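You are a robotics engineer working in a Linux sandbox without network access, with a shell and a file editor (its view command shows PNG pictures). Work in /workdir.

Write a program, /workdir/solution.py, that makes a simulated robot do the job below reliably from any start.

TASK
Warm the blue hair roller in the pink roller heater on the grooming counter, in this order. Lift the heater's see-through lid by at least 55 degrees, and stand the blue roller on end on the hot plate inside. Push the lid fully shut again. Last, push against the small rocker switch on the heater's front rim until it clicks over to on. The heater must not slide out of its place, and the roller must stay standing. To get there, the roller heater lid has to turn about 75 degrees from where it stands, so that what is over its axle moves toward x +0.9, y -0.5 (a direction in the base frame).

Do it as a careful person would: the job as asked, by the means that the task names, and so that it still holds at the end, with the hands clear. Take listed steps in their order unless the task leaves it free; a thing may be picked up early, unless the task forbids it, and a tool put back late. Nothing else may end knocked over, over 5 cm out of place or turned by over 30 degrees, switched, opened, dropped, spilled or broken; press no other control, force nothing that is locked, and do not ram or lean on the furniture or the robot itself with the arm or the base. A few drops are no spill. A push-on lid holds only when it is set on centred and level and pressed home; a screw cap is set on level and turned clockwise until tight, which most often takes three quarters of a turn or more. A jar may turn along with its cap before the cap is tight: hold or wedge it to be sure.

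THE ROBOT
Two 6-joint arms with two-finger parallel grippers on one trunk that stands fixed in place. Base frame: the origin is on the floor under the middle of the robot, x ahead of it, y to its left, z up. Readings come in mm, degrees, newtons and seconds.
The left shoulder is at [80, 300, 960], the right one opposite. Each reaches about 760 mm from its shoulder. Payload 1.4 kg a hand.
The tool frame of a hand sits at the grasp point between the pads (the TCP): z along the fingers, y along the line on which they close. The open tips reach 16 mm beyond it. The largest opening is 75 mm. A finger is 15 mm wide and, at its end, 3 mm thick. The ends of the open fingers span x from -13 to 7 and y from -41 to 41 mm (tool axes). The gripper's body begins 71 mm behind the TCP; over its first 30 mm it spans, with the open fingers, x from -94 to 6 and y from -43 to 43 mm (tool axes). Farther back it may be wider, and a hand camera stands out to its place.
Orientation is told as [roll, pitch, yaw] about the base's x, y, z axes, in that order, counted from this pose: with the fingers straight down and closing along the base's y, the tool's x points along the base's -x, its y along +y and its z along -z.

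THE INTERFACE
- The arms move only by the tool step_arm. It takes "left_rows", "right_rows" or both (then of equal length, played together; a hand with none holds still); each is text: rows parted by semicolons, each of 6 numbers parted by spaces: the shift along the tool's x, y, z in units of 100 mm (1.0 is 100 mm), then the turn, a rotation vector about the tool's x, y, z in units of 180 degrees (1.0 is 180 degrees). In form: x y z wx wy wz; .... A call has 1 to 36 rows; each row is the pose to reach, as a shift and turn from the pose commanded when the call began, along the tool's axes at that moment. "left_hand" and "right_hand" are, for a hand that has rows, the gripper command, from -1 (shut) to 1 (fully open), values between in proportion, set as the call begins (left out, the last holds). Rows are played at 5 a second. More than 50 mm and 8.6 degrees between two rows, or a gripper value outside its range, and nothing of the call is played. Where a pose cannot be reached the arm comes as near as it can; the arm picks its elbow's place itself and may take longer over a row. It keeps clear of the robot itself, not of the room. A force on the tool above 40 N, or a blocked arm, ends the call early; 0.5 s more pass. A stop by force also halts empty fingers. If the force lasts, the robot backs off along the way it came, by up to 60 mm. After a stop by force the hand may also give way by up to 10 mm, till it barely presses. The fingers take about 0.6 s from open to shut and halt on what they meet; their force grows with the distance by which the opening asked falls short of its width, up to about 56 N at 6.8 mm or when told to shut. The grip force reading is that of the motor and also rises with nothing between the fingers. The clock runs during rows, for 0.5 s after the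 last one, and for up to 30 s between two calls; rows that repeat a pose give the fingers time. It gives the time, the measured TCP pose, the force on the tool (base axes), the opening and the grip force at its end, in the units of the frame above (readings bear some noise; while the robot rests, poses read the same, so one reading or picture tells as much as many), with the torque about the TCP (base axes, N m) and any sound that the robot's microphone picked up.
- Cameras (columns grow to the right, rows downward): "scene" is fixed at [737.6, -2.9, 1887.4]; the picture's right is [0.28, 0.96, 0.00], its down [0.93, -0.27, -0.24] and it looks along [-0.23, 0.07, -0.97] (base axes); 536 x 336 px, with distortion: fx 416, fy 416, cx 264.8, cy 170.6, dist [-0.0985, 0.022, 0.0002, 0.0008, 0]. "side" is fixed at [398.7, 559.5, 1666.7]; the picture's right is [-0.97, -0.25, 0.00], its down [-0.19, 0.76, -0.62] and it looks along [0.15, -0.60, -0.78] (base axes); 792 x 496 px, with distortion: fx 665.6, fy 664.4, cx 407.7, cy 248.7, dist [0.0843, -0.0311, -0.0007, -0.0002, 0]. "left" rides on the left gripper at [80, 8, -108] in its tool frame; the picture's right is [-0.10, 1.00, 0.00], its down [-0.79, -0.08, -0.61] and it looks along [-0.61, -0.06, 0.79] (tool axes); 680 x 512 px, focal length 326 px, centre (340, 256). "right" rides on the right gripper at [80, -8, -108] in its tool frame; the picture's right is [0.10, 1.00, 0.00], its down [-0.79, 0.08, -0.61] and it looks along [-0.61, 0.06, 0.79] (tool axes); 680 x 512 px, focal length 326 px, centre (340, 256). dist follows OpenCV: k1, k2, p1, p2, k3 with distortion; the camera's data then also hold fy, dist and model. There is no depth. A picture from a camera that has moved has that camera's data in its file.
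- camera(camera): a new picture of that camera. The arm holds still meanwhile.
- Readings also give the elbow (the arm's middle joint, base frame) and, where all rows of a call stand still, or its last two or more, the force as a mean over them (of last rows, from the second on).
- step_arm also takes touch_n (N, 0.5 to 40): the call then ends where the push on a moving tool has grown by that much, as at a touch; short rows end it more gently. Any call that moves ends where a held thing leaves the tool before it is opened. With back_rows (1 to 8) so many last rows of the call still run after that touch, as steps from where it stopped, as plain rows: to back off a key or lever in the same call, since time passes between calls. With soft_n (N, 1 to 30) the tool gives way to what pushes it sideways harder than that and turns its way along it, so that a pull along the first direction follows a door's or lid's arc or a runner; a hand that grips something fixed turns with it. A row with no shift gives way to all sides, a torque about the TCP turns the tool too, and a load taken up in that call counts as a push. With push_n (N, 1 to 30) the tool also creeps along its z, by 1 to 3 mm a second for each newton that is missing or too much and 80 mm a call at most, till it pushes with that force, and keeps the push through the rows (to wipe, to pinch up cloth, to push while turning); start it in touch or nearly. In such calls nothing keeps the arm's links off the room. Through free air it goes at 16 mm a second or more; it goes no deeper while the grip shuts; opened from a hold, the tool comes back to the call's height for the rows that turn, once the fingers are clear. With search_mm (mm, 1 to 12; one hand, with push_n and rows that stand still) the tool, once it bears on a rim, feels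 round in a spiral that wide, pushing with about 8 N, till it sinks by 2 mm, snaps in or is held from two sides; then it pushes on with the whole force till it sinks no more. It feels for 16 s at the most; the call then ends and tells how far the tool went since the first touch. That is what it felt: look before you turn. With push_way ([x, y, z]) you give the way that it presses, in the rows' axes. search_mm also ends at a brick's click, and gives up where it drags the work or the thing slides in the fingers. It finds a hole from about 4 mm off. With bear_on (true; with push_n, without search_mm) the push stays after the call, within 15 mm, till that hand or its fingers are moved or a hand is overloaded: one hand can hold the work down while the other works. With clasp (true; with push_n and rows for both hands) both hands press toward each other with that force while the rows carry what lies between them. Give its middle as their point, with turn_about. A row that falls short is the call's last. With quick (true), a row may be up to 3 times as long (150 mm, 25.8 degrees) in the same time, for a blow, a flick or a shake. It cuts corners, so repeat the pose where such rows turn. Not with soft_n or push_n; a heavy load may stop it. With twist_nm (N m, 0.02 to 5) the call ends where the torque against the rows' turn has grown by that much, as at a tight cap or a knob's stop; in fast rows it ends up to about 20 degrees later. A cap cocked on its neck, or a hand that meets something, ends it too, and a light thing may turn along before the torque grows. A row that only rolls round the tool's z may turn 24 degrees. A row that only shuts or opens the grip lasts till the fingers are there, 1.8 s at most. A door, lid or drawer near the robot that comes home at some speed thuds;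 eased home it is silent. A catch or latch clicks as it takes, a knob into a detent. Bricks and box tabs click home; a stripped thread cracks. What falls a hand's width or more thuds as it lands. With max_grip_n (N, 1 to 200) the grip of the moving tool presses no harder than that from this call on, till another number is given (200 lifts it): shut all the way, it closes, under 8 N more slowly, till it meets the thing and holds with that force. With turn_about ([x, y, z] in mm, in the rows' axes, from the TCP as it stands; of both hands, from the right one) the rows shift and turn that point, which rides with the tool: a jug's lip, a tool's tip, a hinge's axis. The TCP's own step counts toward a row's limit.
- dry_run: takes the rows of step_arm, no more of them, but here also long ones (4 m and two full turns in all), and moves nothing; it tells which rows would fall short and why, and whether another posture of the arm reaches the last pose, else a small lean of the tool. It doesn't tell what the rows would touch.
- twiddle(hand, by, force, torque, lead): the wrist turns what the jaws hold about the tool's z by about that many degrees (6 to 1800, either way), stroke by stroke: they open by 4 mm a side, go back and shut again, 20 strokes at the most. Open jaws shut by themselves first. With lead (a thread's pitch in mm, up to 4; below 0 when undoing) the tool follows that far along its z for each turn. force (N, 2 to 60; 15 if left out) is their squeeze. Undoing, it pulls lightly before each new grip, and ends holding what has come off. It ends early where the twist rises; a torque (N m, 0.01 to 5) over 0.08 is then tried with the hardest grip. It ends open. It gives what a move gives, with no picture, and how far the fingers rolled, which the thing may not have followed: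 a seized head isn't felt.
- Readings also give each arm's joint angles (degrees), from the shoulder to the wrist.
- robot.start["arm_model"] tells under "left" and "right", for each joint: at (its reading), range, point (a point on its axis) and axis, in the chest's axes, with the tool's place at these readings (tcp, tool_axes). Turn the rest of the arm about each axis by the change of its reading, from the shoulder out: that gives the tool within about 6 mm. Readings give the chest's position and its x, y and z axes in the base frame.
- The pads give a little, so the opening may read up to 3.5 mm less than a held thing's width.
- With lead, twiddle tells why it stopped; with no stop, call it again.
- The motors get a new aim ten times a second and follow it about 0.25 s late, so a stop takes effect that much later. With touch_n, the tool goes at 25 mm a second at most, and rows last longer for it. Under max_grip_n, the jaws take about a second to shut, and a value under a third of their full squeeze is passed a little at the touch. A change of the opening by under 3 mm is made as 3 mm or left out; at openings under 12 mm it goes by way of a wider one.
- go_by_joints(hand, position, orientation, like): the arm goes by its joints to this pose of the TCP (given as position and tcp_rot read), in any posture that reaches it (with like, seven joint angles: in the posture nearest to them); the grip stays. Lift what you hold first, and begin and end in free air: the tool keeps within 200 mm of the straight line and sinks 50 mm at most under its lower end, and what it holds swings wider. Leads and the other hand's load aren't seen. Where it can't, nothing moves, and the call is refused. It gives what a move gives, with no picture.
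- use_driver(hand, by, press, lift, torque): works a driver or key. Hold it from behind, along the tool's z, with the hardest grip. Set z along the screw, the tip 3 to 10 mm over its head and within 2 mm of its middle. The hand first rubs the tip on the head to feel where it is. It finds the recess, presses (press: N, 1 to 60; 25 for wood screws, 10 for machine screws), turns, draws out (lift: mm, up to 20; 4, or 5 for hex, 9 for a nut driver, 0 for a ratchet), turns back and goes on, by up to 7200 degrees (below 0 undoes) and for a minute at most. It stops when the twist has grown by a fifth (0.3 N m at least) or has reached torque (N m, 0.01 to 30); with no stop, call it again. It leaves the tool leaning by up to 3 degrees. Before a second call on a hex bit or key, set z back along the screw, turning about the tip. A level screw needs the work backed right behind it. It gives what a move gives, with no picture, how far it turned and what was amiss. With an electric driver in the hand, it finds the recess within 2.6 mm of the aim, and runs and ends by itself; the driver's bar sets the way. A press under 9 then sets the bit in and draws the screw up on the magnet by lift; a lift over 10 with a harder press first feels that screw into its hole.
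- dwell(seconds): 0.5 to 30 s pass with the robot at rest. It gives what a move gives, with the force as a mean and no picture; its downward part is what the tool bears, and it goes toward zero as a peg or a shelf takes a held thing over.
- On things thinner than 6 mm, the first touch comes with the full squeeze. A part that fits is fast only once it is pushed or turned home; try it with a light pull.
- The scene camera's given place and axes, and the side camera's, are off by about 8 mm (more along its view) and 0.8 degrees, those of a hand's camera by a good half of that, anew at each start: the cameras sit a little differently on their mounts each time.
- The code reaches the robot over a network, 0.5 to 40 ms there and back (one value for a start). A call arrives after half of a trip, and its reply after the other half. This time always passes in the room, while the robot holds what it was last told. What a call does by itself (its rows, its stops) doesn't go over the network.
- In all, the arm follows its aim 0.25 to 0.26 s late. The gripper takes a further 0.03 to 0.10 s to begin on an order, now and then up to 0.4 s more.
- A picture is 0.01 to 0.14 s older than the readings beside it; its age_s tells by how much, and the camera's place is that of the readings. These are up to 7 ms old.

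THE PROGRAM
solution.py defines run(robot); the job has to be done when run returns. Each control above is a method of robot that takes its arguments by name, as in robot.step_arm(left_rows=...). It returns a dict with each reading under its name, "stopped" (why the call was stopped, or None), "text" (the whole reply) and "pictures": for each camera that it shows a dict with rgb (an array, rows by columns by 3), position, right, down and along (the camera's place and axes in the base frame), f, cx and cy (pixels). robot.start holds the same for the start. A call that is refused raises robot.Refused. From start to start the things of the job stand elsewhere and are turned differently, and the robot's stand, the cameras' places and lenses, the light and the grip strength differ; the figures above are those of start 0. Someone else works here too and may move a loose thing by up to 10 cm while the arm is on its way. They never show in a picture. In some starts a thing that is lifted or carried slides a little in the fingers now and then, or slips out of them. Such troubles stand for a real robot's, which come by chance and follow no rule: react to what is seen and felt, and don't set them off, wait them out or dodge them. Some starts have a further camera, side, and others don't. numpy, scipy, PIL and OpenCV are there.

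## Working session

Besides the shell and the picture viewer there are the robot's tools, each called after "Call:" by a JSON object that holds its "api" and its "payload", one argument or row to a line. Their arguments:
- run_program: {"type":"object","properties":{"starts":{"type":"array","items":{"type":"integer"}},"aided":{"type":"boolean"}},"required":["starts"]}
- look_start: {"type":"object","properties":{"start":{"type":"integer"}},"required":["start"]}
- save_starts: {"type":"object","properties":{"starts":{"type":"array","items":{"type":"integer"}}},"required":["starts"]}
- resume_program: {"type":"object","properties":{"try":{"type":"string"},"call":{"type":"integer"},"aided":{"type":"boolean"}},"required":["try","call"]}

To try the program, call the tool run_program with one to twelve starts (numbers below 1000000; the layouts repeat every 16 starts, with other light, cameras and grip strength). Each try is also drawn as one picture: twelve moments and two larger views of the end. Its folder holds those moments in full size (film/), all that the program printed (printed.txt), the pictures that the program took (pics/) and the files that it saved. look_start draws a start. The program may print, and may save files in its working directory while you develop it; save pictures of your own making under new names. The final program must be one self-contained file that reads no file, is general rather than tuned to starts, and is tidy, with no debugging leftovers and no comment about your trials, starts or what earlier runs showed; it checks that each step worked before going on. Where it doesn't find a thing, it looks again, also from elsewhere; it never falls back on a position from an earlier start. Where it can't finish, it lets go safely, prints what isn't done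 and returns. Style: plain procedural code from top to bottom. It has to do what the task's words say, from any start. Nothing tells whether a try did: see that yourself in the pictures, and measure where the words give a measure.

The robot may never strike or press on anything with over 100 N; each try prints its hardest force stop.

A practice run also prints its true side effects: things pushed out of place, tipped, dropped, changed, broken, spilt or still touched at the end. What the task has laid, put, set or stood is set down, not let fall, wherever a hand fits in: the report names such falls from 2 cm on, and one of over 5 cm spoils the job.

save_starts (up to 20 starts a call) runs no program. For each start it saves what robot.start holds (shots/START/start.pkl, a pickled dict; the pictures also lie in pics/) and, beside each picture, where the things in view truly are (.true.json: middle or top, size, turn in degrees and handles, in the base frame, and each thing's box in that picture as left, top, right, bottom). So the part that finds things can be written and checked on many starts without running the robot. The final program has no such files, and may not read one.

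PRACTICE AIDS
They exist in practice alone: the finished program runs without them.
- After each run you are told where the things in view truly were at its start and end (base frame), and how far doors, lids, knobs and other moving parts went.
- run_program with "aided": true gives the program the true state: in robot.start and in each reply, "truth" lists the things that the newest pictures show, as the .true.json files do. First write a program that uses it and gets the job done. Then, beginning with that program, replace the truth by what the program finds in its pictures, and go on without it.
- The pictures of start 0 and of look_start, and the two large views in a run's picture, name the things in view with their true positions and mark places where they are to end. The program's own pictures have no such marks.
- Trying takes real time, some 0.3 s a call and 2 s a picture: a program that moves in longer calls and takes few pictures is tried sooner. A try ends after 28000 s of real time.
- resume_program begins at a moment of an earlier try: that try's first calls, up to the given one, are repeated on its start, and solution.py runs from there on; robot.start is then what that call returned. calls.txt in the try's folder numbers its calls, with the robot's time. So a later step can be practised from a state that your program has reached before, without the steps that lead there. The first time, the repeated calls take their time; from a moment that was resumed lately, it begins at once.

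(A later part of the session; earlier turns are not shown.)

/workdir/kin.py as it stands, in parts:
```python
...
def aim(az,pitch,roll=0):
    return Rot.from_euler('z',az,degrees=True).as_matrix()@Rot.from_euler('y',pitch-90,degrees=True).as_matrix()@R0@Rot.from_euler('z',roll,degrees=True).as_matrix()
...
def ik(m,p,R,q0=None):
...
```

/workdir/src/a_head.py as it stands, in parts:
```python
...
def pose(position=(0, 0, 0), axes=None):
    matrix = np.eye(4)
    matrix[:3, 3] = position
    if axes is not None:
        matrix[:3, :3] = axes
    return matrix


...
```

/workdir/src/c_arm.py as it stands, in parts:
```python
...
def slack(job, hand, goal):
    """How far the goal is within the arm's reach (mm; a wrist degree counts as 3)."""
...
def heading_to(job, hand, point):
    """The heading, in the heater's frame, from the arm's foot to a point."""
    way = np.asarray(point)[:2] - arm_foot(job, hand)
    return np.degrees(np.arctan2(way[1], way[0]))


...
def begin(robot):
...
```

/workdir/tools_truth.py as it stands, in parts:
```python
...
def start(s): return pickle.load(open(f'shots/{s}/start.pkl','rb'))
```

```bash
cd /workdir && ls && cat src/a_head.py && cat src/b_vision.py
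```

```text
ba.pkl
ba.py
build.py
build_dev.py
cam.py
dev_vis.py
e1.py
e2.py
explore_lib.py
fing.py
fit.py
kin.py
mont.py
pics
runs
shots
solution.py
src
start0
t1.py
t2.py
t3.py
t4.py
tools_truth.py
v
"""Warm the blue hair roller in the pink roller heater.

The left hand works the lid and the switch, the right hand carries the roller.
Lengths are in mm and poses are 4 x 4 matrices. Goals are given in the heater's
frame: origin on the counter under its middle, x toward its hinge, y to the left,
z up. A fixed camera finds the heater. Before each fine move the hand's own camera
is fitted to the heater's outline, which tells where that hand truly is.
"""
import itertools

import cv2
import numpy as np
from scipy.ndimage import map_coordinates
from scipy.optimize import least_squares
from scipy.spatial.transform import Rotation

COUNTER_Z = 850.0
UP = np.array([0.0, 0.0, 1.0])
FINGERS_DOWN = np.diag([-1.0, 1.0, -1.0])

# The heater's parts as boxes: low corner, high corner, edge radius.
BASE = ((-85, -120, 0), (85, 120, 35), 10.7)
TRAY = ((-42, -115.7, 35), (82.5, 115.7, 66.4), 11.6)
LID = ((-42, -115.7, 66.4), (82.5, 115.7, 134), 4.0)
TAB = ((-61, -25.3, 84.7), (-40, 25.3, 89.3), 2.0)
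ROCKER = ((-75.8, -91.7, 35.5), (-53.6, -78.7, 41.8), 2.0)
PLATE = ((-36.3, -108, 35), (75.7, 108, 39), 0.0)
TRAY_WALL = 4.0
HINGE = np.array([84.2, 0.0, 66.0])
ROCKER_PIVOT = np.array([-64.7, -85.2, 35.0])
ROCKER_OFF, ROCKER_ON = 12.0, -12.0
LAMPS = (((-64.4, -40.0, 35.3), -1), ((-64.4, -19.9, 35.3), 1))

ROLLER_RADIUS, ROLLER_HEIGHT = 18.0, 57.0

# A finger's outline as its camera sees it (tool axes, y from its inner face).
FINGER = np.array([[-41.7, 0, -36], [-9.1, 0, 12.9], [7.5, 0, 12.3],
                   [7.5, 2.3, 12.3], [7.5, 6.4, -14], [7.5, 18.9, -44]])
FULL_OPENING = 75.0


class Unfinished(Exception):
    """A step could not be done."""


# ---------------------------------------------------------------- geometry

def pose(position=(0, 0, 0), axes=None):
    matrix = np.eye(4)
    matrix[:3, 3] = position
    if axes is not None:
        matrix[:3, :3] = axes
    return matrix


def turn(axis, degrees):
    return Rotation.from_euler(axis, degrees, degrees=True).as_matrix()


def apply(matrix, points):
    return np.asarray(points, float) @ matrix[:3, :3].T + matrix[:3, 3]


def unit(vectors):
    return vectors / np.maximum(np.linalg.norm(vectors, axis=-1, keepdims=True), 1e-9)


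def aim(heading, pitch, roll=0.0):
    """Tool axes for fingers that point along a heading, pitch degrees below level."""
    return turn("z", heading) @ turn("y", pitch - 90) @ FINGERS_DOWN @ turn("z", roll)


def tool_pose(point, axes, tool_point=(0, 0, 0)):
    """The pose with these axes that puts a point of the tool at the given point."""
    return pose(np.asarray(point, float) - axes @ np.asarray(tool_point, float), axes)


def nudged(matrix, change, about):
    """The pose shifted by change[:3] and turned by change[3:6] about a point."""
    axes = Rotation.from_rotvec(change[3:6]).as_matrix()
    return pose(about + change[:3] - axes @ about, axes) @ matrix


def apart(first, second):
    """Distance and angle between two poses."""
    angle = Rotation.from_matrix(first[:3, :3].T @ second[:3, :3]).magnitude()
    return np.linalg.norm(first[:3, 3] - second[:3, 3]), np.degrees(angle)


def swung(pivot, degrees):
    """The motion of a part that turns about an axle along the heater's y."""
    axes = turn("y", degrees)
    return pose(pivot - axes @ pivot, axes)


def hidden_by(box, eye, points, motion=np.eye(4)):
    """Whether the lines of sight through the points meet the box."""
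    back = np.linalg.inv(motion)
    eye, points = apply(back, eye), apply(back, points)
    ends = [(np.array(corner) - eye) / (points - eye + 1e-9) for corner in box[:2]]
    return np.minimum(*ends).max(1) < np.maximum(*ends).min(1)


# ---------------------------------------------------------------- pictures

def camera_pose(picture):
    axes = np.column_stack([picture[key] for key in ("right", "down", "along")])
    return pose(picture["position"], Rotation.from_matrix(axes).as_matrix())


def project(picture, camera, points):
    seen = (np.asarray(points, float) - camera[:3, 3]) @ camera[:3, :3]
    depth = np.maximum(seen[..., 2], 1.0)
    x, y = seen[..., 0] / depth, seen[..., 1] / depth
    if "dist" in picture:
        k1, k2, p1, p2, k3 = picture["dist"]
        r2 = np.minimum(x * x + y * y, 1.5)
        scale = 1 + r2 * (k1 + r2 * (k2 + r2 * k3))
        x, y = (x * scale + 2 * p1 * x * y + p2 * (r2 + 2 * x * x),
                y * scale + 2 * p2 * x * y + p1 * (r2 + 2 * y * y))
    return np.stack([picture["f"] * x + picture["cx"],
                     picture.get("fy", picture["f"]) * y + picture["cy"]], -1)


def sight_lines(picture, camera, pixels):
    lens = np.array([[picture["f"], 0, picture["cx"]],
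                     [0, picture.get("fy", picture["f"]), picture["cy"]], [0, 0, 1.0]])
    flat = cv2.undistortPoints(np.asarray(pixels, float).reshape(-1, 1, 2), lens,
                               np.array(picture.get("dist", [0] * 5), float))[:, 0]
    return unit(np.c_[flat, np.ones(len(flat))] @ camera[:3, :3].T)


def at_height(picture, camera, pixels, height):
    lines = sight_lines(picture, camera, pixels)
    return camera[:3, 3] + lines * ((height - camera[2, 3]) / np.minimum(lines[:, 2:], -1e-3))


def sample(image, pixels, outside=0.0):
    return map_coordinates(image, [pixels[..., 1], pixels[..., 0]], order=1, cval=outside)


def colour_maps(picture):
    """Colour measures that hardly depend on the light, and what is free to be seen."""
    level = np.log(cv2.GaussianBlur(picture["rgb"].astype(np.float32), (0, 0), 0.8) + 8)
    red, green, blue = level[..., 0], level[..., 1], level[..., 2]
    pink = red + blue - 2 * green
    pink -= np.percentile(pink, 25)
    blueness = blue - np.maximum(red, green)
    blueness -= np.median(blueness)
    light = level.mean(2)
    robot = ((light < np.median(light[:300]) - 0.55) & (cv2.GaussianBlur(pink, (0, 0), 2) < 0.2)
             & (blueness < 0.4)).astype(np.uint8)
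    robot = cv2.morphologyEx(robot, cv2.MORPH_OPEN, np.ones((5, 5), np.uint8))
    covered = robot | cv2.erode((blueness > 0.45).astype(np.uint8), np.ones((3, 3), np.uint8))
    free = 1 - cv2.dilate(covered, np.ones((9, 9), np.uint8))
    return {"pink": pink, "red": red, "blue": blueness, "teal": green - red, "light": light,
            "robot": robot, "free": free.astype(np.float32)}


def peak_offsets(steps, strength):
    """Where each row of strength peaks, finer than the steps, and how high."""
    rows = np.arange(len(strength))
    best = (strength * (1 - 0.3 * (steps / steps[-1]) ** 2)).argmax(1)
    inner = np.clip(best, 1, len(steps) - 2)
    before, peak, after = (strength[rows, inner + k] for k in (-1, 0, 1))
    shift = 0.5 * (before - after) / np.minimum(before - 2 * peak + after, -1e-6)
    sound = (best == inner) & (before > 0) & (after > 0)
    return steps[inner] + np.clip(shift, -1, 1) * (steps[1] - steps[0]), peak * sound


def fit_mount(picture, tool, opening):
    """The hand camera's true pose on its tool, from the outline of the fingers."""
    points, ways = [], []
    for side in (1, -1):
        corners = (FINGER + [0, opening / 2, 0]) * [1, side, 1]
        for start, end, count in zip(corners, corners[1:], (14, 4, 4, 8, 14)):
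            points.extend(np.linspace(start, end, count + 4)[2:-2])
            ways.extend([unit(end - start) * side] * count)
    points, ways = np.array(points), np.array(ways)
    light = np.sqrt(cv2.GaussianBlur(picture["rgb"].astype(np.float32).mean(2), (0, 0), 0.7))
    told = np.linalg.inv(tool) @ camera_pose(picture)
    spread = np.array([4, 4, 4, 0.005, 0.005, 0.005])
    change = np.zeros(6)
    for width in (32, 16, 8, 5, 3):
        camera = nudged(told, change, told[:3, 3])
        pixels = project(picture, camera, points)
        normals = unit(project(picture, camera, points + ways) - pixels)[:, ::-1] * [1, -1]
        steps = np.arange(-width, width + 0.1, 0.5)
        across = pixels[:, None] + steps[None, :, None] * normals[:, None]
        offsets, strength = peak_offsets(steps, sample(light, across + normals[:, None])
                                         - sample(light, across - normals[:, None]))
        found, good = pixels + offsets[:, None] * normals, strength > 0.6

        def misfit(trial):
            off = project(picture, nudged(told, trial, told[:3, 3]), points) - found
            return np.r_[(off * normals).sum(1) * good / 0.7, trial / spread]

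        change = least_squares(misfit, change, loss="soft_l1", x_scale=spread).x
    matched = good & (np.abs(misfit(change)[:-6]) < 1.5)
    return nudged(told, change, told[:3, 3]) if matched.mean() > 0.7 else None


# ---------------------------------------------------------------- the heater's outline

# How the picture changes across an edge, from the part outward.
PINK_FALLS, PINK_RISES, LIGHT_FALLS = 0, 1, 2


def box_outline(box, eye, motion=np.eye(4), spacing=4.0, upright_only=False):
    """Points on the outline of a rounded box seen from eye, with outward normals."""
    radius = box[2]
    low, high = np.array(box[0], float) + radius, np.array(box[1], float) - radius
    if upright_only:
        low[2], high[2] = box[0][2] + 2, box[1][2] - 2
    eye = apply(np.linalg.inv(motion), eye)
    points, normals = [np.zeros((0, 3))], [np.zeros((0, 3))]
    for along in ((2,) if upright_only else (0, 1, 2)):
        others = [(along + 1) % 3, (along + 2) % 3]
        for signs in itertools.product((-1, 1), repeat=2):
            start = low.copy()
            start[others] = np.where(np.array(signs) > 0, high[others], low[others])
            end = start.copy()
            end[along] = high[along]
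            facing = (eye - start)[others] * signs > 0
            if facing[0] != facing[1]:
                normal = unit(np.cross(end - start, start - eye))
                normal *= np.sign(normal[others] @ signs)
                points.append(spaced(start, end, spacing) + radius * normal)
                normals.append(np.tile(normal, (len(points[-1]), 1)))
    return apply(motion, np.vstack(points)), np.vstack(normals) @ motion[:3, :3].T


def spaced(start, end, spacing):
    count = int(np.linalg.norm(end - start) / spacing) + 1
    return start + np.outer((np.arange(count) + 0.5) / count, end - start)


def top_edges(box, eye, near, inset=0.0):
    """Points on the near or the far top edges of a box, with normals that point up."""
    low, high = np.array(box[0], float) + inset, np.array(box[1], float) - inset
    points, normals = [np.zeros((0, 3))], [np.zeros((0, 3))]
    for across, sign in itertools.product((0, 1), (-1, 1)):
        start, end = low + 12, high - 12
        start[2] = end[2] = box[1][2]
        start[across] = end[across] = (high if sign > 0 else low)[across]
        if (eye - start)[across] * sign * (1 if near else -1) > 15:
            normal = unit(np.cross(end - start, start - eye))
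            points.append(spaced(start, end, 4.0))
            normals.append(np.tile(normal * np.sign(normal[2]), (len(points[-1]), 1)))
    return np.vstack(points), np.vstack(normals)


def heater_outline(eye, lid_angle, rocker_angle, from_afar=False):
    """The heater's edges that show from eye: points, outward normals and kinds."""
    lid = swung(HINGE, lid_angle)
    parts = []

    def add(edges, kind, shown):
        points, normals = edges
        keep = shown(points + 3 * normals)
        parts.append((points[keep], normals[keep], np.full(keep.sum(), kind)))

    def behind(box, points, motion=np.eye(4)):
        return hidden_by(box, eye, points, motion)

    add(box_outline(BASE, eye), PINK_FALLS, lambda p: ~behind(TRAY, p) & ~behind(LID, p, lid))
    add(box_outline(TRAY, eye, upright_only=True), PINK_FALLS,
        lambda p: ~behind(BASE, p) & ((lid_angle < 5) | ~behind(LID, p, lid)))
    add(box_outline(ROCKER, eye, swung(ROCKER_PIVOT, rocker_angle), 2.0), PINK_RISES,
        lambda p: (behind(BASE, p) | behind(TRAY, p)) & (eye[0] < 0) & (p[:, 2] > 33))
    if lid_angle < 5:
        front_wall = (TRAY[0], (TRAY[0][0] + 1, TRAY[1][1], TRAY[1][2]))
        add(top_edges(TRAY, eye, near=True), LIGHT_FALLS, lambda p: ~behind(TAB, p))
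        add(box_outline(TAB, eye, lid, 2.0), LIGHT_FALLS,
            lambda p: behind(LID, p, lid) & ~behind(front_wall, p))
    else:
        opening = (np.add(TRAY[0], (8, 8, 30)), np.add(TRAY[1], (-8, -8, 0)))
        add(top_edges(TRAY, eye, near=True, inset=TRAY_WALL), PINK_FALLS,
            lambda p: behind(PLATE, p))
        add(top_edges(PLATE, eye, near=False), PINK_RISES, lambda p: behind(opening, p))
        add(top_edges(TRAY, eye, near=False), PINK_FALLS,
            lambda p: ~behind(LID, p, lid) & ~behind(BASE, p))
    if from_afar:
        add(box_outline(LID, eye, lid), PINK_FALLS, lambda p: ~behind(BASE, p) & ~behind(TRAY, p))
    return tuple(np.concatenate(column) for column in zip(*parts))


def outline_in_picture(picture, camera, points, normals):
    """Pixels of outline points and the outline's normals there."""
    pixels = project(picture, camera, points)
    along = unit(np.cross(normals, points - camera[:3, 3]))
    across = unit(project(picture, camera, points + along) - pixels)[:, ::-1] * [1, -1]
    outward = project(picture, camera, points + normals) - pixels
    return pixels, across * np.sign((outward * across).sum(1))[:, None]


def match_edges(picture, maps, camera, outline, width):
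    """Looks for the outline within width pixels; gives the points, pixels and normals
    of what was found, and how many points were free to be seen."""
    points, normals, kinds = outline
    pixels, across = outline_in_picture(picture, camera, points, normals)
    steps = np.arange(-width - 3, width + 3.1, 0.5)
    strips = (pixels[:, None, None] + steps[:, None, None] * across[:, None, None]
              + np.arange(-2, 3)[:, None] * (across[:, ::-1] * [1, -1])[:, None, None])
    pink, red, free = (sample(maps[key], strips).mean(2) for key in ("pink", "red", "free"))
    kinds = kinds[:, None]
    level = np.where(kinds == LIGHT_FALLS, red, np.where(kinds == PINK_RISES, -pink, pink))
    beside_pink = np.where(kinds == PINK_RISES, pink[:, 12:], pink[:, :-12]) > 0.15
    clear = np.minimum(free[:, 3:-9], free[:, 9:-3]) > 0.99
    offsets, strength = peak_offsets(steps[6:-6],
                                     (level[:, 3:-9] - level[:, 9:-3]) * beside_pink * clear)
    good = strength > 0.06
    found = pixels + offsets[:, None] * across
    return points[good], found[good], across[good], clear[:, clear.shape[1] // 2].sum()


def match_lamps(picture, maps, camera, width):
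    """Looks for the green and the red lamp; gives them in the form of match_edges."""
    points, found, across = [], [], []
    size = 2 * width + 5
    for lamp, sign in LAMPS:
        x, y = np.round(project(picture, camera, lamp)).astype(int)
        window = np.s_[max(y - size, 0):max(y + size + 1, 0), max(x - size, 0):max(x + size + 1, 0)]
        patch, free = maps["pink"][window], maps["free"][window]
        if patch.shape != (2 * size + 1, 2 * size + 1) or not free[size, size]:
            continue
        patch = sign * (patch - np.median(patch)) * free
        labels = cv2.connectedComponents((patch > patch.max() / 2).astype(np.uint8))[1]
        spot = np.argwhere(labels == labels.flat[patch.argmax()])
        if patch.max() > 0.2 and len(spot) < 150:
            points += [lamp] * 10
            found += [spot.mean(0)[::-1] + [x - size, y - size]] * 10
            across += [(1, 0), (0, 1)] * 5
    return np.reshape(points, (-1, 3)), np.reshape(found, (-1, 2)), np.reshape(across, (-1, 2))


def best_guesses(picture, maps, camera, about, outline, guesses, count):
    """Those of many small camera motions that lay the outline best on the picture's edges."""
    points, normals, kinds = outline
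    across = outline_in_picture(picture, camera, points, normals)[1]
    across[kinds == PINK_RISES] *= -1
    blur = picture["f"] / 110 if "dist" not in picture else 1.5
    pink = cv2.GaussianBlur(((maps["pink"] > 0.17) & (maps["pink"] < 0.9)).astype(np.float32),
                            (0, 0), blur)
    slopes = []
    for key in ("pink", "red"):
        slope = np.dstack(np.gradient(cv2.GaussianBlur(maps[key], (0, 0), blur))[::-1])
        weight = np.minimum(2 * pink, 1) * maps["free"] / np.sqrt((slope ** 2).sum(2) + 0.015 ** 2)
        slopes.append(np.pad(slope * weight[..., None], ((1, 1), (1, 1), (0, 0))))
    moved = about + np.einsum("kji,knj->kni", Rotation.from_rotvec(guesses[:, 3:]).as_matrix(),
                              points - about - guesses[:, None, :3])
    pixels = project(picture, camera, moved)
    x, y = (np.clip(np.round(pixels[..., k]) + 1, 0, slopes[0].shape[1 - k] - 1).astype(int)
            for k in (0, 1))
    agree = -(np.array(slopes)[(kinds == LIGHT_FALLS).astype(int), y, x] * across).sum(2)
    score = (np.maximum(agree, 0) ** 2).sum(1)
    best = []
    for _ in range(count):
        index = score.argmax()
        best.append(guesses[index])
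        score[np.median(np.abs(pixels - pixels[index]).max(2), axis=1) < 4 * blur] = -1
    return best


def fit_heater(picture, maps, camera, about, spread, outline_from, guesses=None):
    """The motion of the camera about a point that explains the heater in the picture.
    Gives the motion, its standard deviations, and the count and share of matched edges."""
    starts = [np.zeros(6)]
    if guesses is not None:
        starts = best_guesses(picture, maps, camera, about, outline_from(camera[:3, 3]), guesses, 4)
    best = (np.zeros(6), spread, 0, 0.0)
    for change in starts:
        for width in ((6, 4, 3, 3) if "dist" in picture else (14, 10, 8, 5, 3, 3)):
            now = nudged(camera, change, about)
            *edges, in_view = match_edges(picture, maps, now, outline_from(now[:3, 3]), width)
            points, found, across = (np.concatenate(pair) for pair in
                                     zip(edges, match_lamps(picture, maps, now, width)))

            def pixel_misfit(trial):
                off = project(picture, nudged(camera, trial, about), points) - found
                return (off * across).sum(1)

            def misfit(trial):
                off = pixel_misfit(trial) / (width / 4)
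                return np.r_[0.5 * np.sign(off) * np.sqrt(np.log1p(off ** 2)), trial / spread]

            result = least_squares(misfit, change, x_scale=spread)
            change = result.x
        matched = np.abs(pixel_misfit(change)) < 1.2
        if matched.sum() > best[2]:
            doubt = np.sqrt(np.diag(np.linalg.inv(result.jac.T @ result.jac)))
            best = (change, doubt, matched.sum(), matched[:len(edges[0])].sum() / max(in_view, 1))
    return best
```

```bash
cd /workdir && cat src/c_arm.py && cat src/dev.py && cat build.py && cat e2.py && cat kin.py && cat tools_truth.py && cat mont.py
```

```text
# ---------------------------------------------------------------- arms

def take_reply(job, reply):
    for name, hand in job["hands"].items():
        hand["read"] = pose(reply[name + "_position"],
                            turn("xyz", reply[name + "_tcp_rot"]) @ FINGERS_DOWN)
        hand["opening"] = reply[name + "_width"]
    return reply


def arm_sizes(model, chest):
    """Link lengths and offsets of an arm from the robot's model of it."""
    joints, axes = np.array(model["point"]), np.array(model["tool_axes"])
    tcp = np.array(model["tcp"])
    return {"foot": joints[0, :2] + chest[:2], "shoulder_z": joints[1, 2] + chest[2],
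            "shoulder_out": np.linalg.norm((joints[1] - joints[0])[:2]),
            "upper": np.linalg.norm(joints[3] - joints[1]),
            "fore": np.linalg.norm(joints[4] - joints[3]),
            "wrist": (joints[5] - joints[4]) @ axes[2],
            "tcp": np.array([(tcp - joints[6]) @ axes[0], 0, (tcp - joints[5]) @ axes[2]])}


def true_pose(job, hand):
    """Where the tool truly is, in the heater's frame."""
    read = np.linalg.inv(job["heater"]) @ hand["read"]
    return nudged(read, hand["error"], read[:3, 3])


def as_read(job, hand, goal):
    """What the readings will be when the tool is truly at the goal."""
    return job["heater"] @ nudged(goal, -hand["error"], goal[:3, 3])


def slack(job, hand, goal):
    """How far the goal is within the arm's reach (mm; a wrist degree counts as 3)."""
    arm, goal = hand["arm"], as_read(job, hand, goal)
    fingers, wrist = goal[:3, 2], apply(goal, -arm["tcp"])
    out = np.append(unit(wrist[:2] - arm["foot"]), 0)
    link = unit(np.array([fingers @ out, fingers[2]]))
    span = np.array([np.linalg.norm(wrist[:2] - arm["foot"]) - arm["shoulder_out"],
                     wrist[2] - arm["shoulder_z"]]) - arm["wrist"] * link
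    length = np.linalg.norm(span)
    bend = np.arccos(np.clip((length ** 2 + arm["fore"] ** 2 - arm["upper"] ** 2)
                             / (2 * length * arm["fore"]), -1, 1))
    wrist_pitch = np.degrees(np.arctan2(span[1], span[0]) - bend - np.arctan2(link[1], link[0]))
    unrolled_x = link[1] * out - link[0] * UP
    roll = np.degrees(np.arccos(np.clip(unrolled_x @ goal[:3, 0], -1, 1)))
    return min(arm["upper"] + arm["fore"] - length,
               3 * (88 - abs(wrist_pitch + 13.5)), 3 * (118 - roll))


def heading_to(job, hand, point):
    """The heading, in the heater's frame, from the arm's foot to a point."""
    way = np.asarray(point)[:2] - arm_foot(job, hand)
    return np.degrees(np.arctan2(way[1], way[0]))


def arm_foot(job, hand):
    return apply(np.linalg.inv(job["heater"]), np.append(hand["arm"]["foot"], 0))[:2]


def command(job, hand, aims, step=30.0, opening=None, rest=2, **options):
    """Leads the commanded pose through the aims (base frame) in straight lines."""
    path = [hand["aim"]]
    for end in aims:
        start = path[-1]
        distance, angle = apart(start, end)
        count = int(max(distance / step, angle / (step / 4.5))) + 1
        spin = Rotation.from_matrix(start[:3, :3].T @ end[:3, :3]).as_rotvec()
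        path += [pose(start[:3, 3] + share * (end - start)[:3, 3],
                      start[:3, :3] @ Rotation.from_rotvec(share * spin).as_matrix())
                 for share in np.arange(1, count + 1) / count]
    path = path[1:] + path[-1:] * rest
    if opening is not None:
        options[hand["name"] + "_hand"] = float(np.clip(2 * opening / FULL_OPENING - 1, -1, 1))
    for first in range(0, len(path), 25):
        part = path[first:first + 25]
        rows = []
        for aim_now in part:
            change = np.linalg.inv(hand["aim"]) @ aim_now
            spin = Rotation.from_matrix(change[:3, :3]).as_rotvec()
            rows.append(" ".join("%.5f" % v for v in np.r_[change[:3, 3] / 100, spin / np.pi]))
        reply = take_reply(job, job["robot"].step_arm(**{hand["name"] + "_rows": ";".join(rows)},
                                                      **options))
        hand["aim"] = part[-1]
        if reply["stopped"] or "out of reach" in reply["text"]:
            hand["aim"] = hand["read"]
            return False
    return True


def move(job, hand, *goals, **options):
    """Moves the tool through true goals."""
    return command(job, hand, [as_read(job, hand, goal) for goal in goals], **options)


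def shift(job, hand, by, **options):
    """Shifts the commanded pose along the heater's axes."""
    return command(job, hand, [pose(job["heater"][:3, :3] @ by) @ hand["aim"]], **options)


def settle(job, hand, goal, within=1.5, tries=5):
    """Takes out what the soft joints fall short of the goal."""
    for _ in range(tries):
        short = (goal - true_pose(job, hand))[:3, 3]
        if np.linalg.norm(short) < within:
            break
        shift(job, hand, short * min(0.8, 8 / np.linalg.norm(short)), step=10, rest=1)


def take_picture(job, name):
    return job["robot"].camera(camera=name)["pictures"][name]


def hand_view(job, hand):
    picture = take_picture(job, hand["name"])
    return picture, colour_maps(picture)


def register(job, hand, view=None, afresh=False):
    """Fits the hand's camera to the heater, to learn where the hand truly is."""
    picture, maps = view or hand_view(job, hand)
    tool = true_pose(job, hand)
    camera, about = tool @ hand["mount"], tool[:3, 3]
    if afresh or hand["registered"] is None:
        spread, wide, roll = np.repeat([15, 0.07], 3), np.arange(-14, 14.1), np.arange(-9, 9.1, 3)
    else:
        distance, angle = apart(hand["registered"], hand["read"])
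        spread = np.repeat([2 + distance / 60 + angle / 40, 0.008 + distance / 2e4 + angle / 1e4], 3)
        wide, roll = np.arange(-6, 6.1), np.arange(-2, 2.1, 2)
    spins = np.radians(list(itertools.product(wide, wide, roll))) @ camera[:3, :3].T
    lever = camera[:3, 3] - about
    guesses = np.c_[lever - Rotation.from_rotvec(spins).apply(lever), spins]
    change, doubt, count, share = fit_heater(
        picture, maps, camera, about, spread,
        lambda eye: heater_outline(eye, job["lid"], job["rocker"]), guesses)
    trace("register", hand["name"], change[:3], np.degrees(change[3:]), "doubt", doubt[:3], count, share)
    if count < 60 or share < 0.5:
        return False
    spin = Rotation.from_rotvec(change[3:]) * Rotation.from_rotvec(hand["error"][3:])
    hand["error"] = np.r_[hand["error"][:3] + change[:3], spin.as_rotvec()]
    hand["registered"] = hand["read"]
    return True


def begin(robot):
    job = {"robot": robot, "heater": np.eye(4), "lid": 0.0, "rocker": ROCKER_OFF, "hands": {}}
    chest = np.array(robot.start["chest position"])
    for name in ("left", "right"):
        job["hands"][name] = {"name": name, "error": np.zeros(6), "registered": None,
                              "arm": arm_sizes(robot.start["arm_model"][name], chest)}
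    take_reply(job, robot.start)
    for name, hand in job["hands"].items():
        hand["aim"] = hand["read"]
        hand["mount"] = fit_mount(robot.start["pictures"][name], hand["read"], hand["opening"])
    return job


# ---- dev only
import pickle, sys, traceback
DEV = {"log": [], "truth": {}, "job": None, "n": 0}
def trace(*a):
    f = lambda v: np.round(v, 1).tolist() if isinstance(v, np.ndarray) else (round(float(v), 2) if isinstance(v, (float, np.floating)) else v)
    print("[%d]" % DEV["n"], *[f(v) for v in a], file=open("log.txt", "a"))
def snap():
    j = DEV["job"]
    return None if j is None else pickle.loads(pickle.dumps({k: v for k, v in j.items() if k != "robot"}))
class Spy:
    def __init__(s, r):
        s.r = r; s.start = r.start; s.Refused = r.Refused; s.keep("start", {}, r.start)
    def keep(s, name, kw, rep):
        for t in rep.get("truth") or []: DEV["truth"][t["name"]] = t
        if "left_position" in rep: DEV["last"] = rep
        DEV["log"].append((name, kw, rep, snap()))
        extra = [l for l in rep["text"].split("\n") if l.split(":")[0] not in KNOWN and "joints allow" not in l and "mean force" not in l]
        if extra and name not in ("start", "camera"): trace("   >>", rep["stopped"], extra)
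        return rep
    def __getattr__(s, name):
        def call(**kw):
            DEV["n"] += 1
            return s.keep(name, kw, getattr(s.r, name)(**kw))
        return call
KNOWN = {"t", "chest position", "chest axes"} | {h + "_" + k for h in ("left", "right") for k in ("position", "tcp_rot", "contact_force", "ft_torque", "width", "finger_force", "joint angles", "elbow")}
def state(job, hand, tag=""):
    r = DEV["last"]; T = DEV["truth"]; h = hand["name"]; A = job["heater"][:3, :3].T
    tr = [T["roller heater lid"]["now"], T["roller heater switch"]["now"], T["roller heater"]["centre"], T["roller heater"]["yaw"]] if T else ""
    trace(tag, "t", r["t"], "tcp", true_pose(job, hand)[:3, 3], "lag", A @ (hand["read"] - hand["aim"])[:3, 3], "F", A @ r[h + "_contact_force"], "w", hand["opening"], tr)
_begin = begin
def begin(robot):
    DEV["job"] = _begin(robot); return DEV["job"]
_run = run
def run(robot):
    try: _run(Spy(robot))
    except Exception:
        trace(traceback.format_exc()); raise
    finally: pickle.dump(DEV["log"], open("log.pkl", "wb"))
import sys,re,glob
mode=sys.argv[1]
parts=sorted(glob.glob('src/[a-z]_*.py'))
s=''.join(open(f).read() for f in parts)
if mode=='final':
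    import ast
    lines=s.split('\n'); drop=set()
    for n in ast.walk(ast.parse(s)):
        if isinstance(n,ast.Expr) and isinstance(n.value,ast.Call) and getattr(n.value.func,'id','') in('trace','state'):
            drop|=set(range(n.lineno-1,n.end_lineno))
    s='\n'.join(l for i,l in enumerate(lines) if i not in drop).rstrip('\n')+'\n'
else:
    if mode!='dev': s+=open(mode).read()
    s+=open('src/dev.py').read()
open(sys.argv[2] if len(sys.argv)>2 else 'solution.py','w').write(s); compile(s,'x','exec')
def run(robot):
    job=begin(robot); T=DEV['truth']; job['heater']=pose(T['roller heater']['centre'][:2]+[850],turn('z',-30)); L=job['hands']['left']; R=job['hands']['right']
    command(job,L,[pose([420,300,1000],aim(0,70))])
    move(job,L,pose([-150,0,150],aim(0,50))); register(job,L)
    hd=heading_to(job,L,[60,0,0])
    move(job,L,pose([-115,0,130],aim(hd,25,45)),pose([-100,0,100],aim(hd,15,90)),opening=30); register(job,L); state(job,L)
    tip=np.array([0,15,14.]); 
    A=aim(hd,15,90); tip[1]*=-np.sign(A[2,1])
    def goal(th,r=-52,z=82,ph=15):
        return tool_pose(apply(swung(HINGE,th),[r,0,z]),aim(hd,ph,90),tip)
    g=goal(0,-70,74); move(job,L,g,step=10); settle(job,L,g); register(job,L); settle(job,L,g); state(job,L,'pre')
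    g=goal(0,-51,75); shift(job,L,(g-true_pose(job,L))[:3,3],step=6); settle(job,L,g); state(job,L,'in'); take_picture(job,'left')
    prev=g
    for th in (0,3,6,10,15,20,30,40,50,60,65,70,75):
        g=goal(th,-51,85)
        for ph in np.arange(15+th*.3,-8,-1):
            g=goal(th,-51,85,ph)
            if slack(job,L,g)>8: break
        command(job,L,[pose((L['aim']+as_read(job,L,g)-as_read(job,L,prev))[:3,3],as_read(job,L,g)[:3,:3])],step=8,rest=1); prev=g
        take_picture(job,'side' if th in(10,40,75) else 'scene'); state(job,L,'%d ph %.0f sl %.0f'%(th,ph,slack(job,L,g)))
    take_picture(job,'left')
    shift(job,L,np.array([-45,0,0]),step=10); take_picture(job,'left'); state(job,L,'out')
    move(job,L,pose([-100,0,190],aim(0,20,90))); take_picture(job,'left')
    move(job,L,pose([-110,0,190],aim(0,35,0))); take_picture(job,'left')
    move(job,L,pose([-150,0,170],aim(0,45,0))); take_picture(job,'left')
    command(job,L,[pose([420,300,1030],aim(0,60))]); take_picture(job,'scene'); take_picture(job,'side')
    command(job,R,[pose([420,-300,1000],aim(0,70))])
    for p,ph in (([-130,-200,150],55),([-60,-170,130],40),([-40,-130,130],30),([-10,-75,130],25)):
        move(job,R,pose(p,aim(heading_to(job,R,p),ph)),opening=40); take_picture(job,'right')
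    state(job,R,'end')
import numpy as np
from scipy.spatial.transform import Rotation as Rot
R0=np.diag([-1.,1,-1])
def rpy2R(r): return Rot.from_euler('xyz',r,degrees=True).as_matrix()@R0
def R2rpy(R): return Rot.from_matrix(R@R0).as_euler('xyz',degrees=True)
def aim(az,pitch,roll=0):
    return Rot.from_euler('z',az,degrees=True).as_matrix()@Rot.from_euler('y',pitch-90,degrees=True).as_matrix()@R0@Rot.from_euler('z',roll,degrees=True).as_matrix()
def fk(m,q,chest=(0,0,960.)):
    R=np.eye(3);t=np.zeros(3); pts=[]; axs=[]
    for i in range(7):
        a=np.array(m['axis'][i]);p=np.array(m['point'][i])
        pts.append(R@p+t+chest); axs.append(R@a)
        if not a.any(): continue
        Ri=Rot.from_rotvec(a/np.linalg.norm(a)*np.radians(q[i]-m['at'][i])).as_matrix()
        t=t+R@(p-Ri@p);R=R@Ri
    return R@np.array(m['tcp'])+t+chest, R@np.array(m['tool_axes']).T, np.array(pts), np.array(axs)
def ik(m,p,R,q0=None):
    q=np.array(m['at'] if q0 is None else q0,float); lo,hi=np.array(m['range']).T.copy(); lo[3]=16
    for it in range(60):
        pp,RR,pts,axs=fk(m,q)
        e=np.r_[p-pp,300*Rot.from_matrix(R@RR.T).as_rotvec()]
        J=np.vstack([np.cross(axs,pp-pts).T,300*axs.T])
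        dq=np.degrees(np.linalg.solve(J.T@J+100*np.eye(7),J.T@e))
        q=np.clip(q+dq*min(1,15/(abs(dq).max()+1e-9)),lo,hi)
        if abs(dq).max()<0.01:break
    return q,np.linalg.norm(e)
import json,pickle,glob
def truth(s):
    d={}
    for f in sorted(glob.glob(f'shots/{s}/pics/*.true.json')):
        for t in json.load(open(f))['things']:
            d[t['name']]=t
    return d
def start(s): return pickle.load(open(f'shots/{s}/start.pkl','rb'))
import sys,cv2,numpy as np
def mont(ims,out,cols=3,w=None):
    ims=[cv2.imread(i) if isinstance(i,str) else i for i in ims]
    H,W=ims[0].shape[:2]
    if w: H,W=int(H*w/W),w
    ims=[cv2.resize(i,(W,H),interpolation=cv2.INTER_AREA if i.shape[1]>W else cv2.INTER_CUBIC) for i in ims]
    while len(ims)%cols: ims.append(ims[0]*0)
    cv2.imwrite(out,np.vstack([np.hstack(ims[i:i+cols]) for i in range(0,len(ims),cols)]))
if __name__=='__main__': mont(sys.argv[3:],'v/a.png',int(sys.argv[1]),int(sys.argv[2]))
```

```bash
cd /workdir && sed -i 's/abs(wrist_pitch + 13.5)/abs(wrist_pitch - 13.5)/' src/c_arm.py && cat > e0.py <<'E'
def run(robot): pass
E
python3 build.py e0.py lib.py && cat > t5.py <<'E'
from lib import *
import kin
from tools_truth import *
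s=start(0)
class R: pass
r=R(); r.start=s
job=begin(r)
print(s['arm_model']['right']['range'], job['hands']['right']['arm'])
rng=np.random.default_rng(0)
H=job['hands']['right']
for i in range(25):
    p=np.array([rng.uniform(380,760),rng.uniform(-350,100),rng.uniform(880,1100)]); ph=rng.uniform(10,90)
    g=pose(p,aim(heading_to(job,H,p),ph,rng.choice([0,90])))
    q,e=kin.ik(s['arm_model']['right'],p,g[:3,:3])
    print(p.round(),round(ph),round(slack(job,H,g),1),q.round(),round(e,1))
E
python3 t5.py
```

```text
[[-148.0, 173.0], [-88.0, 118.0], [0.0, 0.0], [2.0, 175.0], [-88.0, 88.0], [2.0, 178.0], [-118.0, 118.0]] {'foot': array([  59.8, -300. ]), 'shoulder_z': np.float64(959.9), 'shoulder_out': np.float64(20.0), 'upper': np.float64(263.9487260814115), 'fore': np.float64(252.22880485781158), 'wrist': np.float64(73.9763), 'tcp': array([ 44.01955,   0.     , 166.35359])}
[ 622. -229.  889.] 11 108.0 [  7.  37.   0. 117. -52.  90.  -0.] 0.0
[ 727.  -77. 1040.] 53 -91.1 [14. 83.  0. 16. 88. 88. 88.] 404.0
[735.  17. 881.] 79 -181.7 [ 22. 107.   0.  16.  88.  90.  88.] 512.9
[ 657. -271. 1070.] 53 -57.5 [ 3. 72.  0. 16. 88. 90. -0.] 290.7
[ 494. -160.  886.] 20 122.4 [ 18.  17.   0. 141. -48.  90.   0.] 0.0
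[626. -73. 964.] 90 -123.1 [18. 93.  0. 16. 88. 90. 87.] 317.9
[ 753.  -42. 1023.] 65 -164.4 [17. 94.  0. 16. 88. 89. 88.] 493.7
[431. -25. 996.] 35 174.8 [ 36.   5.   0. 111.   9.  90.   0.] 0.0
[ 565.   50. 1085.] 39 23.1 [30. 39.  0. 48. 41. 86. 87.] 0.0
[502. -83. 954.] 41 97.5 [ 19.  14.   0. 114.   4.  85.  85.] 0.0
[ 718. -248. 1017.] 17 60.8 [ 5. 41.  0. 70. -4. 90. -0.] 0.0
[ 679. -242. 1073.] 15 88.2 [ -0.  29.   0.  89. -12.  85.  89.] 0.0
[ 508. -282.  979.] 74 75.2 [-4. 25.  0. 77. 62. 88. 84.] 0.0
[ 400. -168.  924.] 17 135.8 [ 21. -10.   0. 160. -43.  90.   0.] 0.0
[ 601. -216. 1028.] 26 92.3 [  3.  16.   0. 106.  -6.  84.  87.] 0.0
[ 519. -303. 1018.] 84 -32.6 [-6. 48.  0. 26. 88. 89. 84.] 82.3
[547.  80. 990.] 44 45.8 [33. 41.  0. 63. 30. 86. 86.] 0.0
[758.  77. 981.] 71 -222.0 [ 25. 103.   0.  16.  88.  89.  88.] 582.4
[ 569. -112. 1053.] 43 40.3 [20. 30.  0. 59. 43. 90.  0.] 0.0
[650.  69. 905.] 68 -96.8 [28. 95.  0. 16. 88. 89. 87.] 395.7
[732.  86. 883.] 79 -255.3 [ 30. 114.   0.  16.  88.  90.  -0.] 619.0
[ 744. -283. 1094.] 81 -214.3 [-2. 93.  0. 16. 88. 89. 88.] 475.9
[ 693. -134.  931.] 74 -131.2 [15. 98.  0. 16. 88. 90.  0.] 412.4
[ 481. -107.  977.] 84 8.6 [19. 42.  0. 48. 85. 89. 84.] 0.0
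[ 395.  -21. 1015.] 12 89.9 [ 31.  -3.   0. 145. -40.  81.  88.] 0.0
```

```bash
cd /workdir && python3 build.py e2.py
```

```text
(no output)
```

Call:
{"api": "run_program", "payload": {
  "starts": [0,5],
  "aided": true
}}

```text
start 0: the program ran to its end; ended at 56 s after 63 calls; force stops 0; side effects: none; picture: runs/005_start0/film.png
truly, at the start (base frame, mm): roller heater lid middle [683.0, 148.0, 950.0], turned to -0.0 degrees (shut 0.0, open 95.0); blue hair roller middle [633.0, -43.0, 878.0], turned -76.0 degrees; roller heater hot plate top [684.0, 148.0, 889.0], turned -120.0 degrees; roller heater switch middle [569.0, 116.0, 889.0], turned to -12.0 degrees (shut -12.0, open 12.0); comb middle [524.0, -140.0, 852.0], turned -98.0 degrees; orange flannel middle [595.0, -421.0, 853.0], its own corners [[464.0, -334.0, 853.0], [506.0, -548.0, 853.0], [722.0, -506.0, 853.0], [680.0, -292.0, 853.0]], 100% lying open; roller heater middle [667.0, 158.0, 882.0], turned -120.0 degrees; electric toothbrush middle [694.0, -200.0, 958.0], turned -90.0 degrees; hair dryer middle [727.0, 490.0, 889.0], turned -90.0 degrees; pink bath sponge middle [574.0, -620.0, 870.0]; grooming counter top drawer middle [640.0, 0.0, 709.0], slid to 0.0 (shut 0.0, open 336.0)
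truly, at the end (base frame, mm): roller heater lid middle [747.0, 112.0, 990.0], turned to 67.4 degrees (shut 0.0, open 95.0); blue hair roller middle [633.0, -43.0, 878.0], turned -76.0 degrees; roller heater hot plate top [687.0, 147.0, 889.0], turned -120.0 degrees; roller heater switch middle [572.0, 116.0, 889.0], turned to -12.0 degrees (shut -12.0, open 12.0); roller heater middle [670.0, 157.0, 882.0], turned -120.0 degrees; roller heater cord middle [885.0, 142.0, 910.0]; comb middle [524.0, -140.0, 852.0], turned -98.0 degrees; toothbrush charger middle [824.0, -100.0, 871.0], turned -90.0 degrees; electric toothbrush middle [694.0, -200.0, 958.0], turned -90.0 degrees; hair dryer middle [727.0, 490.0, 889.0], turned -90.0 degrees; toothbrush charger cord middle [940.0, 43.0, 889.0]; hair dryer switch middle [724.0, 442.0, 904.0], slid to 0.0 (shut 0.0, open 20.0); toothbrush charger plug middle [975.0, 115.0, 1053.0], turned -90.0 degrees; roller heater plug middle [975.0, 185.0, 1053.0], turned -90.0 degrees; counter power point third switch middle [987.0, 115.0, 1096.0], turned to 12.0 degrees (shut -12.0, open 12.0); counter power point fourth switch middle [987.0, 45.0, 1098.0], turned to -12.0 degrees (shut -12.0, open 12.0)
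truly, parts that move: roller heater lid turns from 0 (shut) to 95 (open) degrees: -0 at the start, -0 to 75.3 on the way, 67.4 at the end; roller heater switch turns from -12 (shut) to 12 (open) degrees: -12 at the start, -12 to -12 on the way, -12 at the end; grooming counter top drawer slides from 0 (shut) to 336 (open) mm: 0 at the start, 0 to 0 on the way, 0 at the end; counter power point third switch turns from -12 (shut) to 12 (open) degrees: 12 at the start, 12 to 12 on the way, 12 at the end; counter power point fourth switch turns from -12 (shut) to 12 (open) degrees: -12 at the start, -12 to -12 on the way, -12 at the end; counter power point second switch turns from -12 (shut) to 12 (open) degrees: 12 at the start, 12 to 12 on the way, 12 at the end; hand soap pump head slides from 0 (shut) to 16 (open) mm: -0 at the start, -0 to -0 on the way, -0 at the end; hair dryer switch slides from 0 (shut) to 20 (open) mm: 0 at the start, 0 to 0 on the way, 0 at the end

start 5: the program ran to its end; ended at 58 s after 64 calls; force stops 0; side effects: none; picture: runs/005_start5/film.png
truly, at the start (base frame, mm): roller heater lid middle [733.0, 48.0, 950.0], turned to -0.0 degrees (shut 0.0, open 95.0); blue hair roller middle [673.0, -276.0, 878.0], turned 63.0 degrees; roller heater hot plate top [734.0, 48.0, 889.0], turned -120.0 degrees; roller heater switch middle [619.0, 16.0, 889.0], turned to -12.0 degrees (shut -12.0, open 12.0); comb middle [574.0, -240.0, 852.0], turned -98.0 degrees; orange flannel middle [645.0, -521.0, 853.0], its own corners [[514.0, -434.0, 853.0], [556.0, -648.0, 853.0], [772.0, -606.0, 853.0], [730.0, -392.0, 853.0]], 100% lying open; hair dryer middle [777.0, 390.0, 889.0], turned -90.0 degrees; electric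 toothbrush middle [744.0, -300.0, 958.0], turned -90.0 degrees; hair dryer switch middle [774.0, 342.0, 904.0], slid to 0.0 (shut 0.0, open 20.0); grooming counter top drawer middle [690.0, -100.0, 709.0], slid to 0.0 (shut 0.0, open 336.0); roller heater middle [717.0, 58.0, 882.0], turned -120.0 degrees
truly, at the end (base frame, mm): roller heater lid middle [793.0, 15.0, 990.0], turned to 61.8 degrees (shut 0.0, open 95.0); blue hair roller middle [673.0, -276.0, 878.0], turned 63.0 degrees; roller heater hot plate top [739.0, 46.0, 889.0], turned -120.0 degrees; roller heater switch middle [623.0, 15.0, 889.0], turned to -12.0 degrees (shut -12.0, open 12.0); roller heater middle [722.0, 56.0, 882.0], turned -120.0 degrees; roller heater cord middle [937.0, 41.0, 910.0]; comb middle [574.0, -240.0, 852.0], turned -98.0 degrees; grooming counter top drawer middle [690.0, -100.0, 709.0], slid to 0.0 (shut 0.0, open 336.0); toothbrush charger middle [874.0, -200.0, 871.0], turned -90.0 degrees; electric toothbrush middle [744.0, -300.0, 958.0], turned -90.0 degrees; toothbrush charger cord middle [990.0, -57.0, 889.0]; hair dryer middle [777.0, 390.0, 889.0], turned -90.0 degrees; toothbrush charger plug middle [1025.0, 15.0, 1053.0], turned -90.0 degrees; roller heater plug middle [1025.0, 85.0, 1053.0], turned -90.0 degrees; hair dryer switch middle [774.0, 342.0, 904.0], slid to 0.0 (shut 0.0, open 20.0); counter power point third switch middle [1037.0, 15.0, 1096.0], turned to 12.0 degrees (shut -12.0, open 12.0)
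truly, parts that move: roller heater lid turns from 0 (shut) to 95 (open) degrees: -0 at the start, -0 to 74 on the way, 61.8 at the end; roller heater switch turns from -12 (shut) to 12 (open) degrees: -12 at the start, -12 to -12 on the way, -12 at the end; hair dryer switch slides from 0 (shut) to 20 (open) mm: 0 at the start, 0 to 0 on the way, 0 at the end; grooming counter top drawer slides from 0 (shut) to 336 (open) mm: 0 at the start, 0 to 0 on the way, 0 at the end; counter power point second switch turns from -12 (shut) to 12 (open) degrees: 12 at the start, 12 to 12 on the way, 12 at the end; counter power point third switch turns from -12 (shut) to 12 (open) degrees: 12 at the start, 12 to 12 on the way, 12 at the end; counter power point first switch turns from -12 (shut) to 12 (open) degrees: 12 at the start, 12 to 12 on the way, 12 at the end; counter power point fourth switch turns from -12 (shut) to 12 (open) degrees: -12 at the start, -12 to -12 on the way, -12 at the end
```

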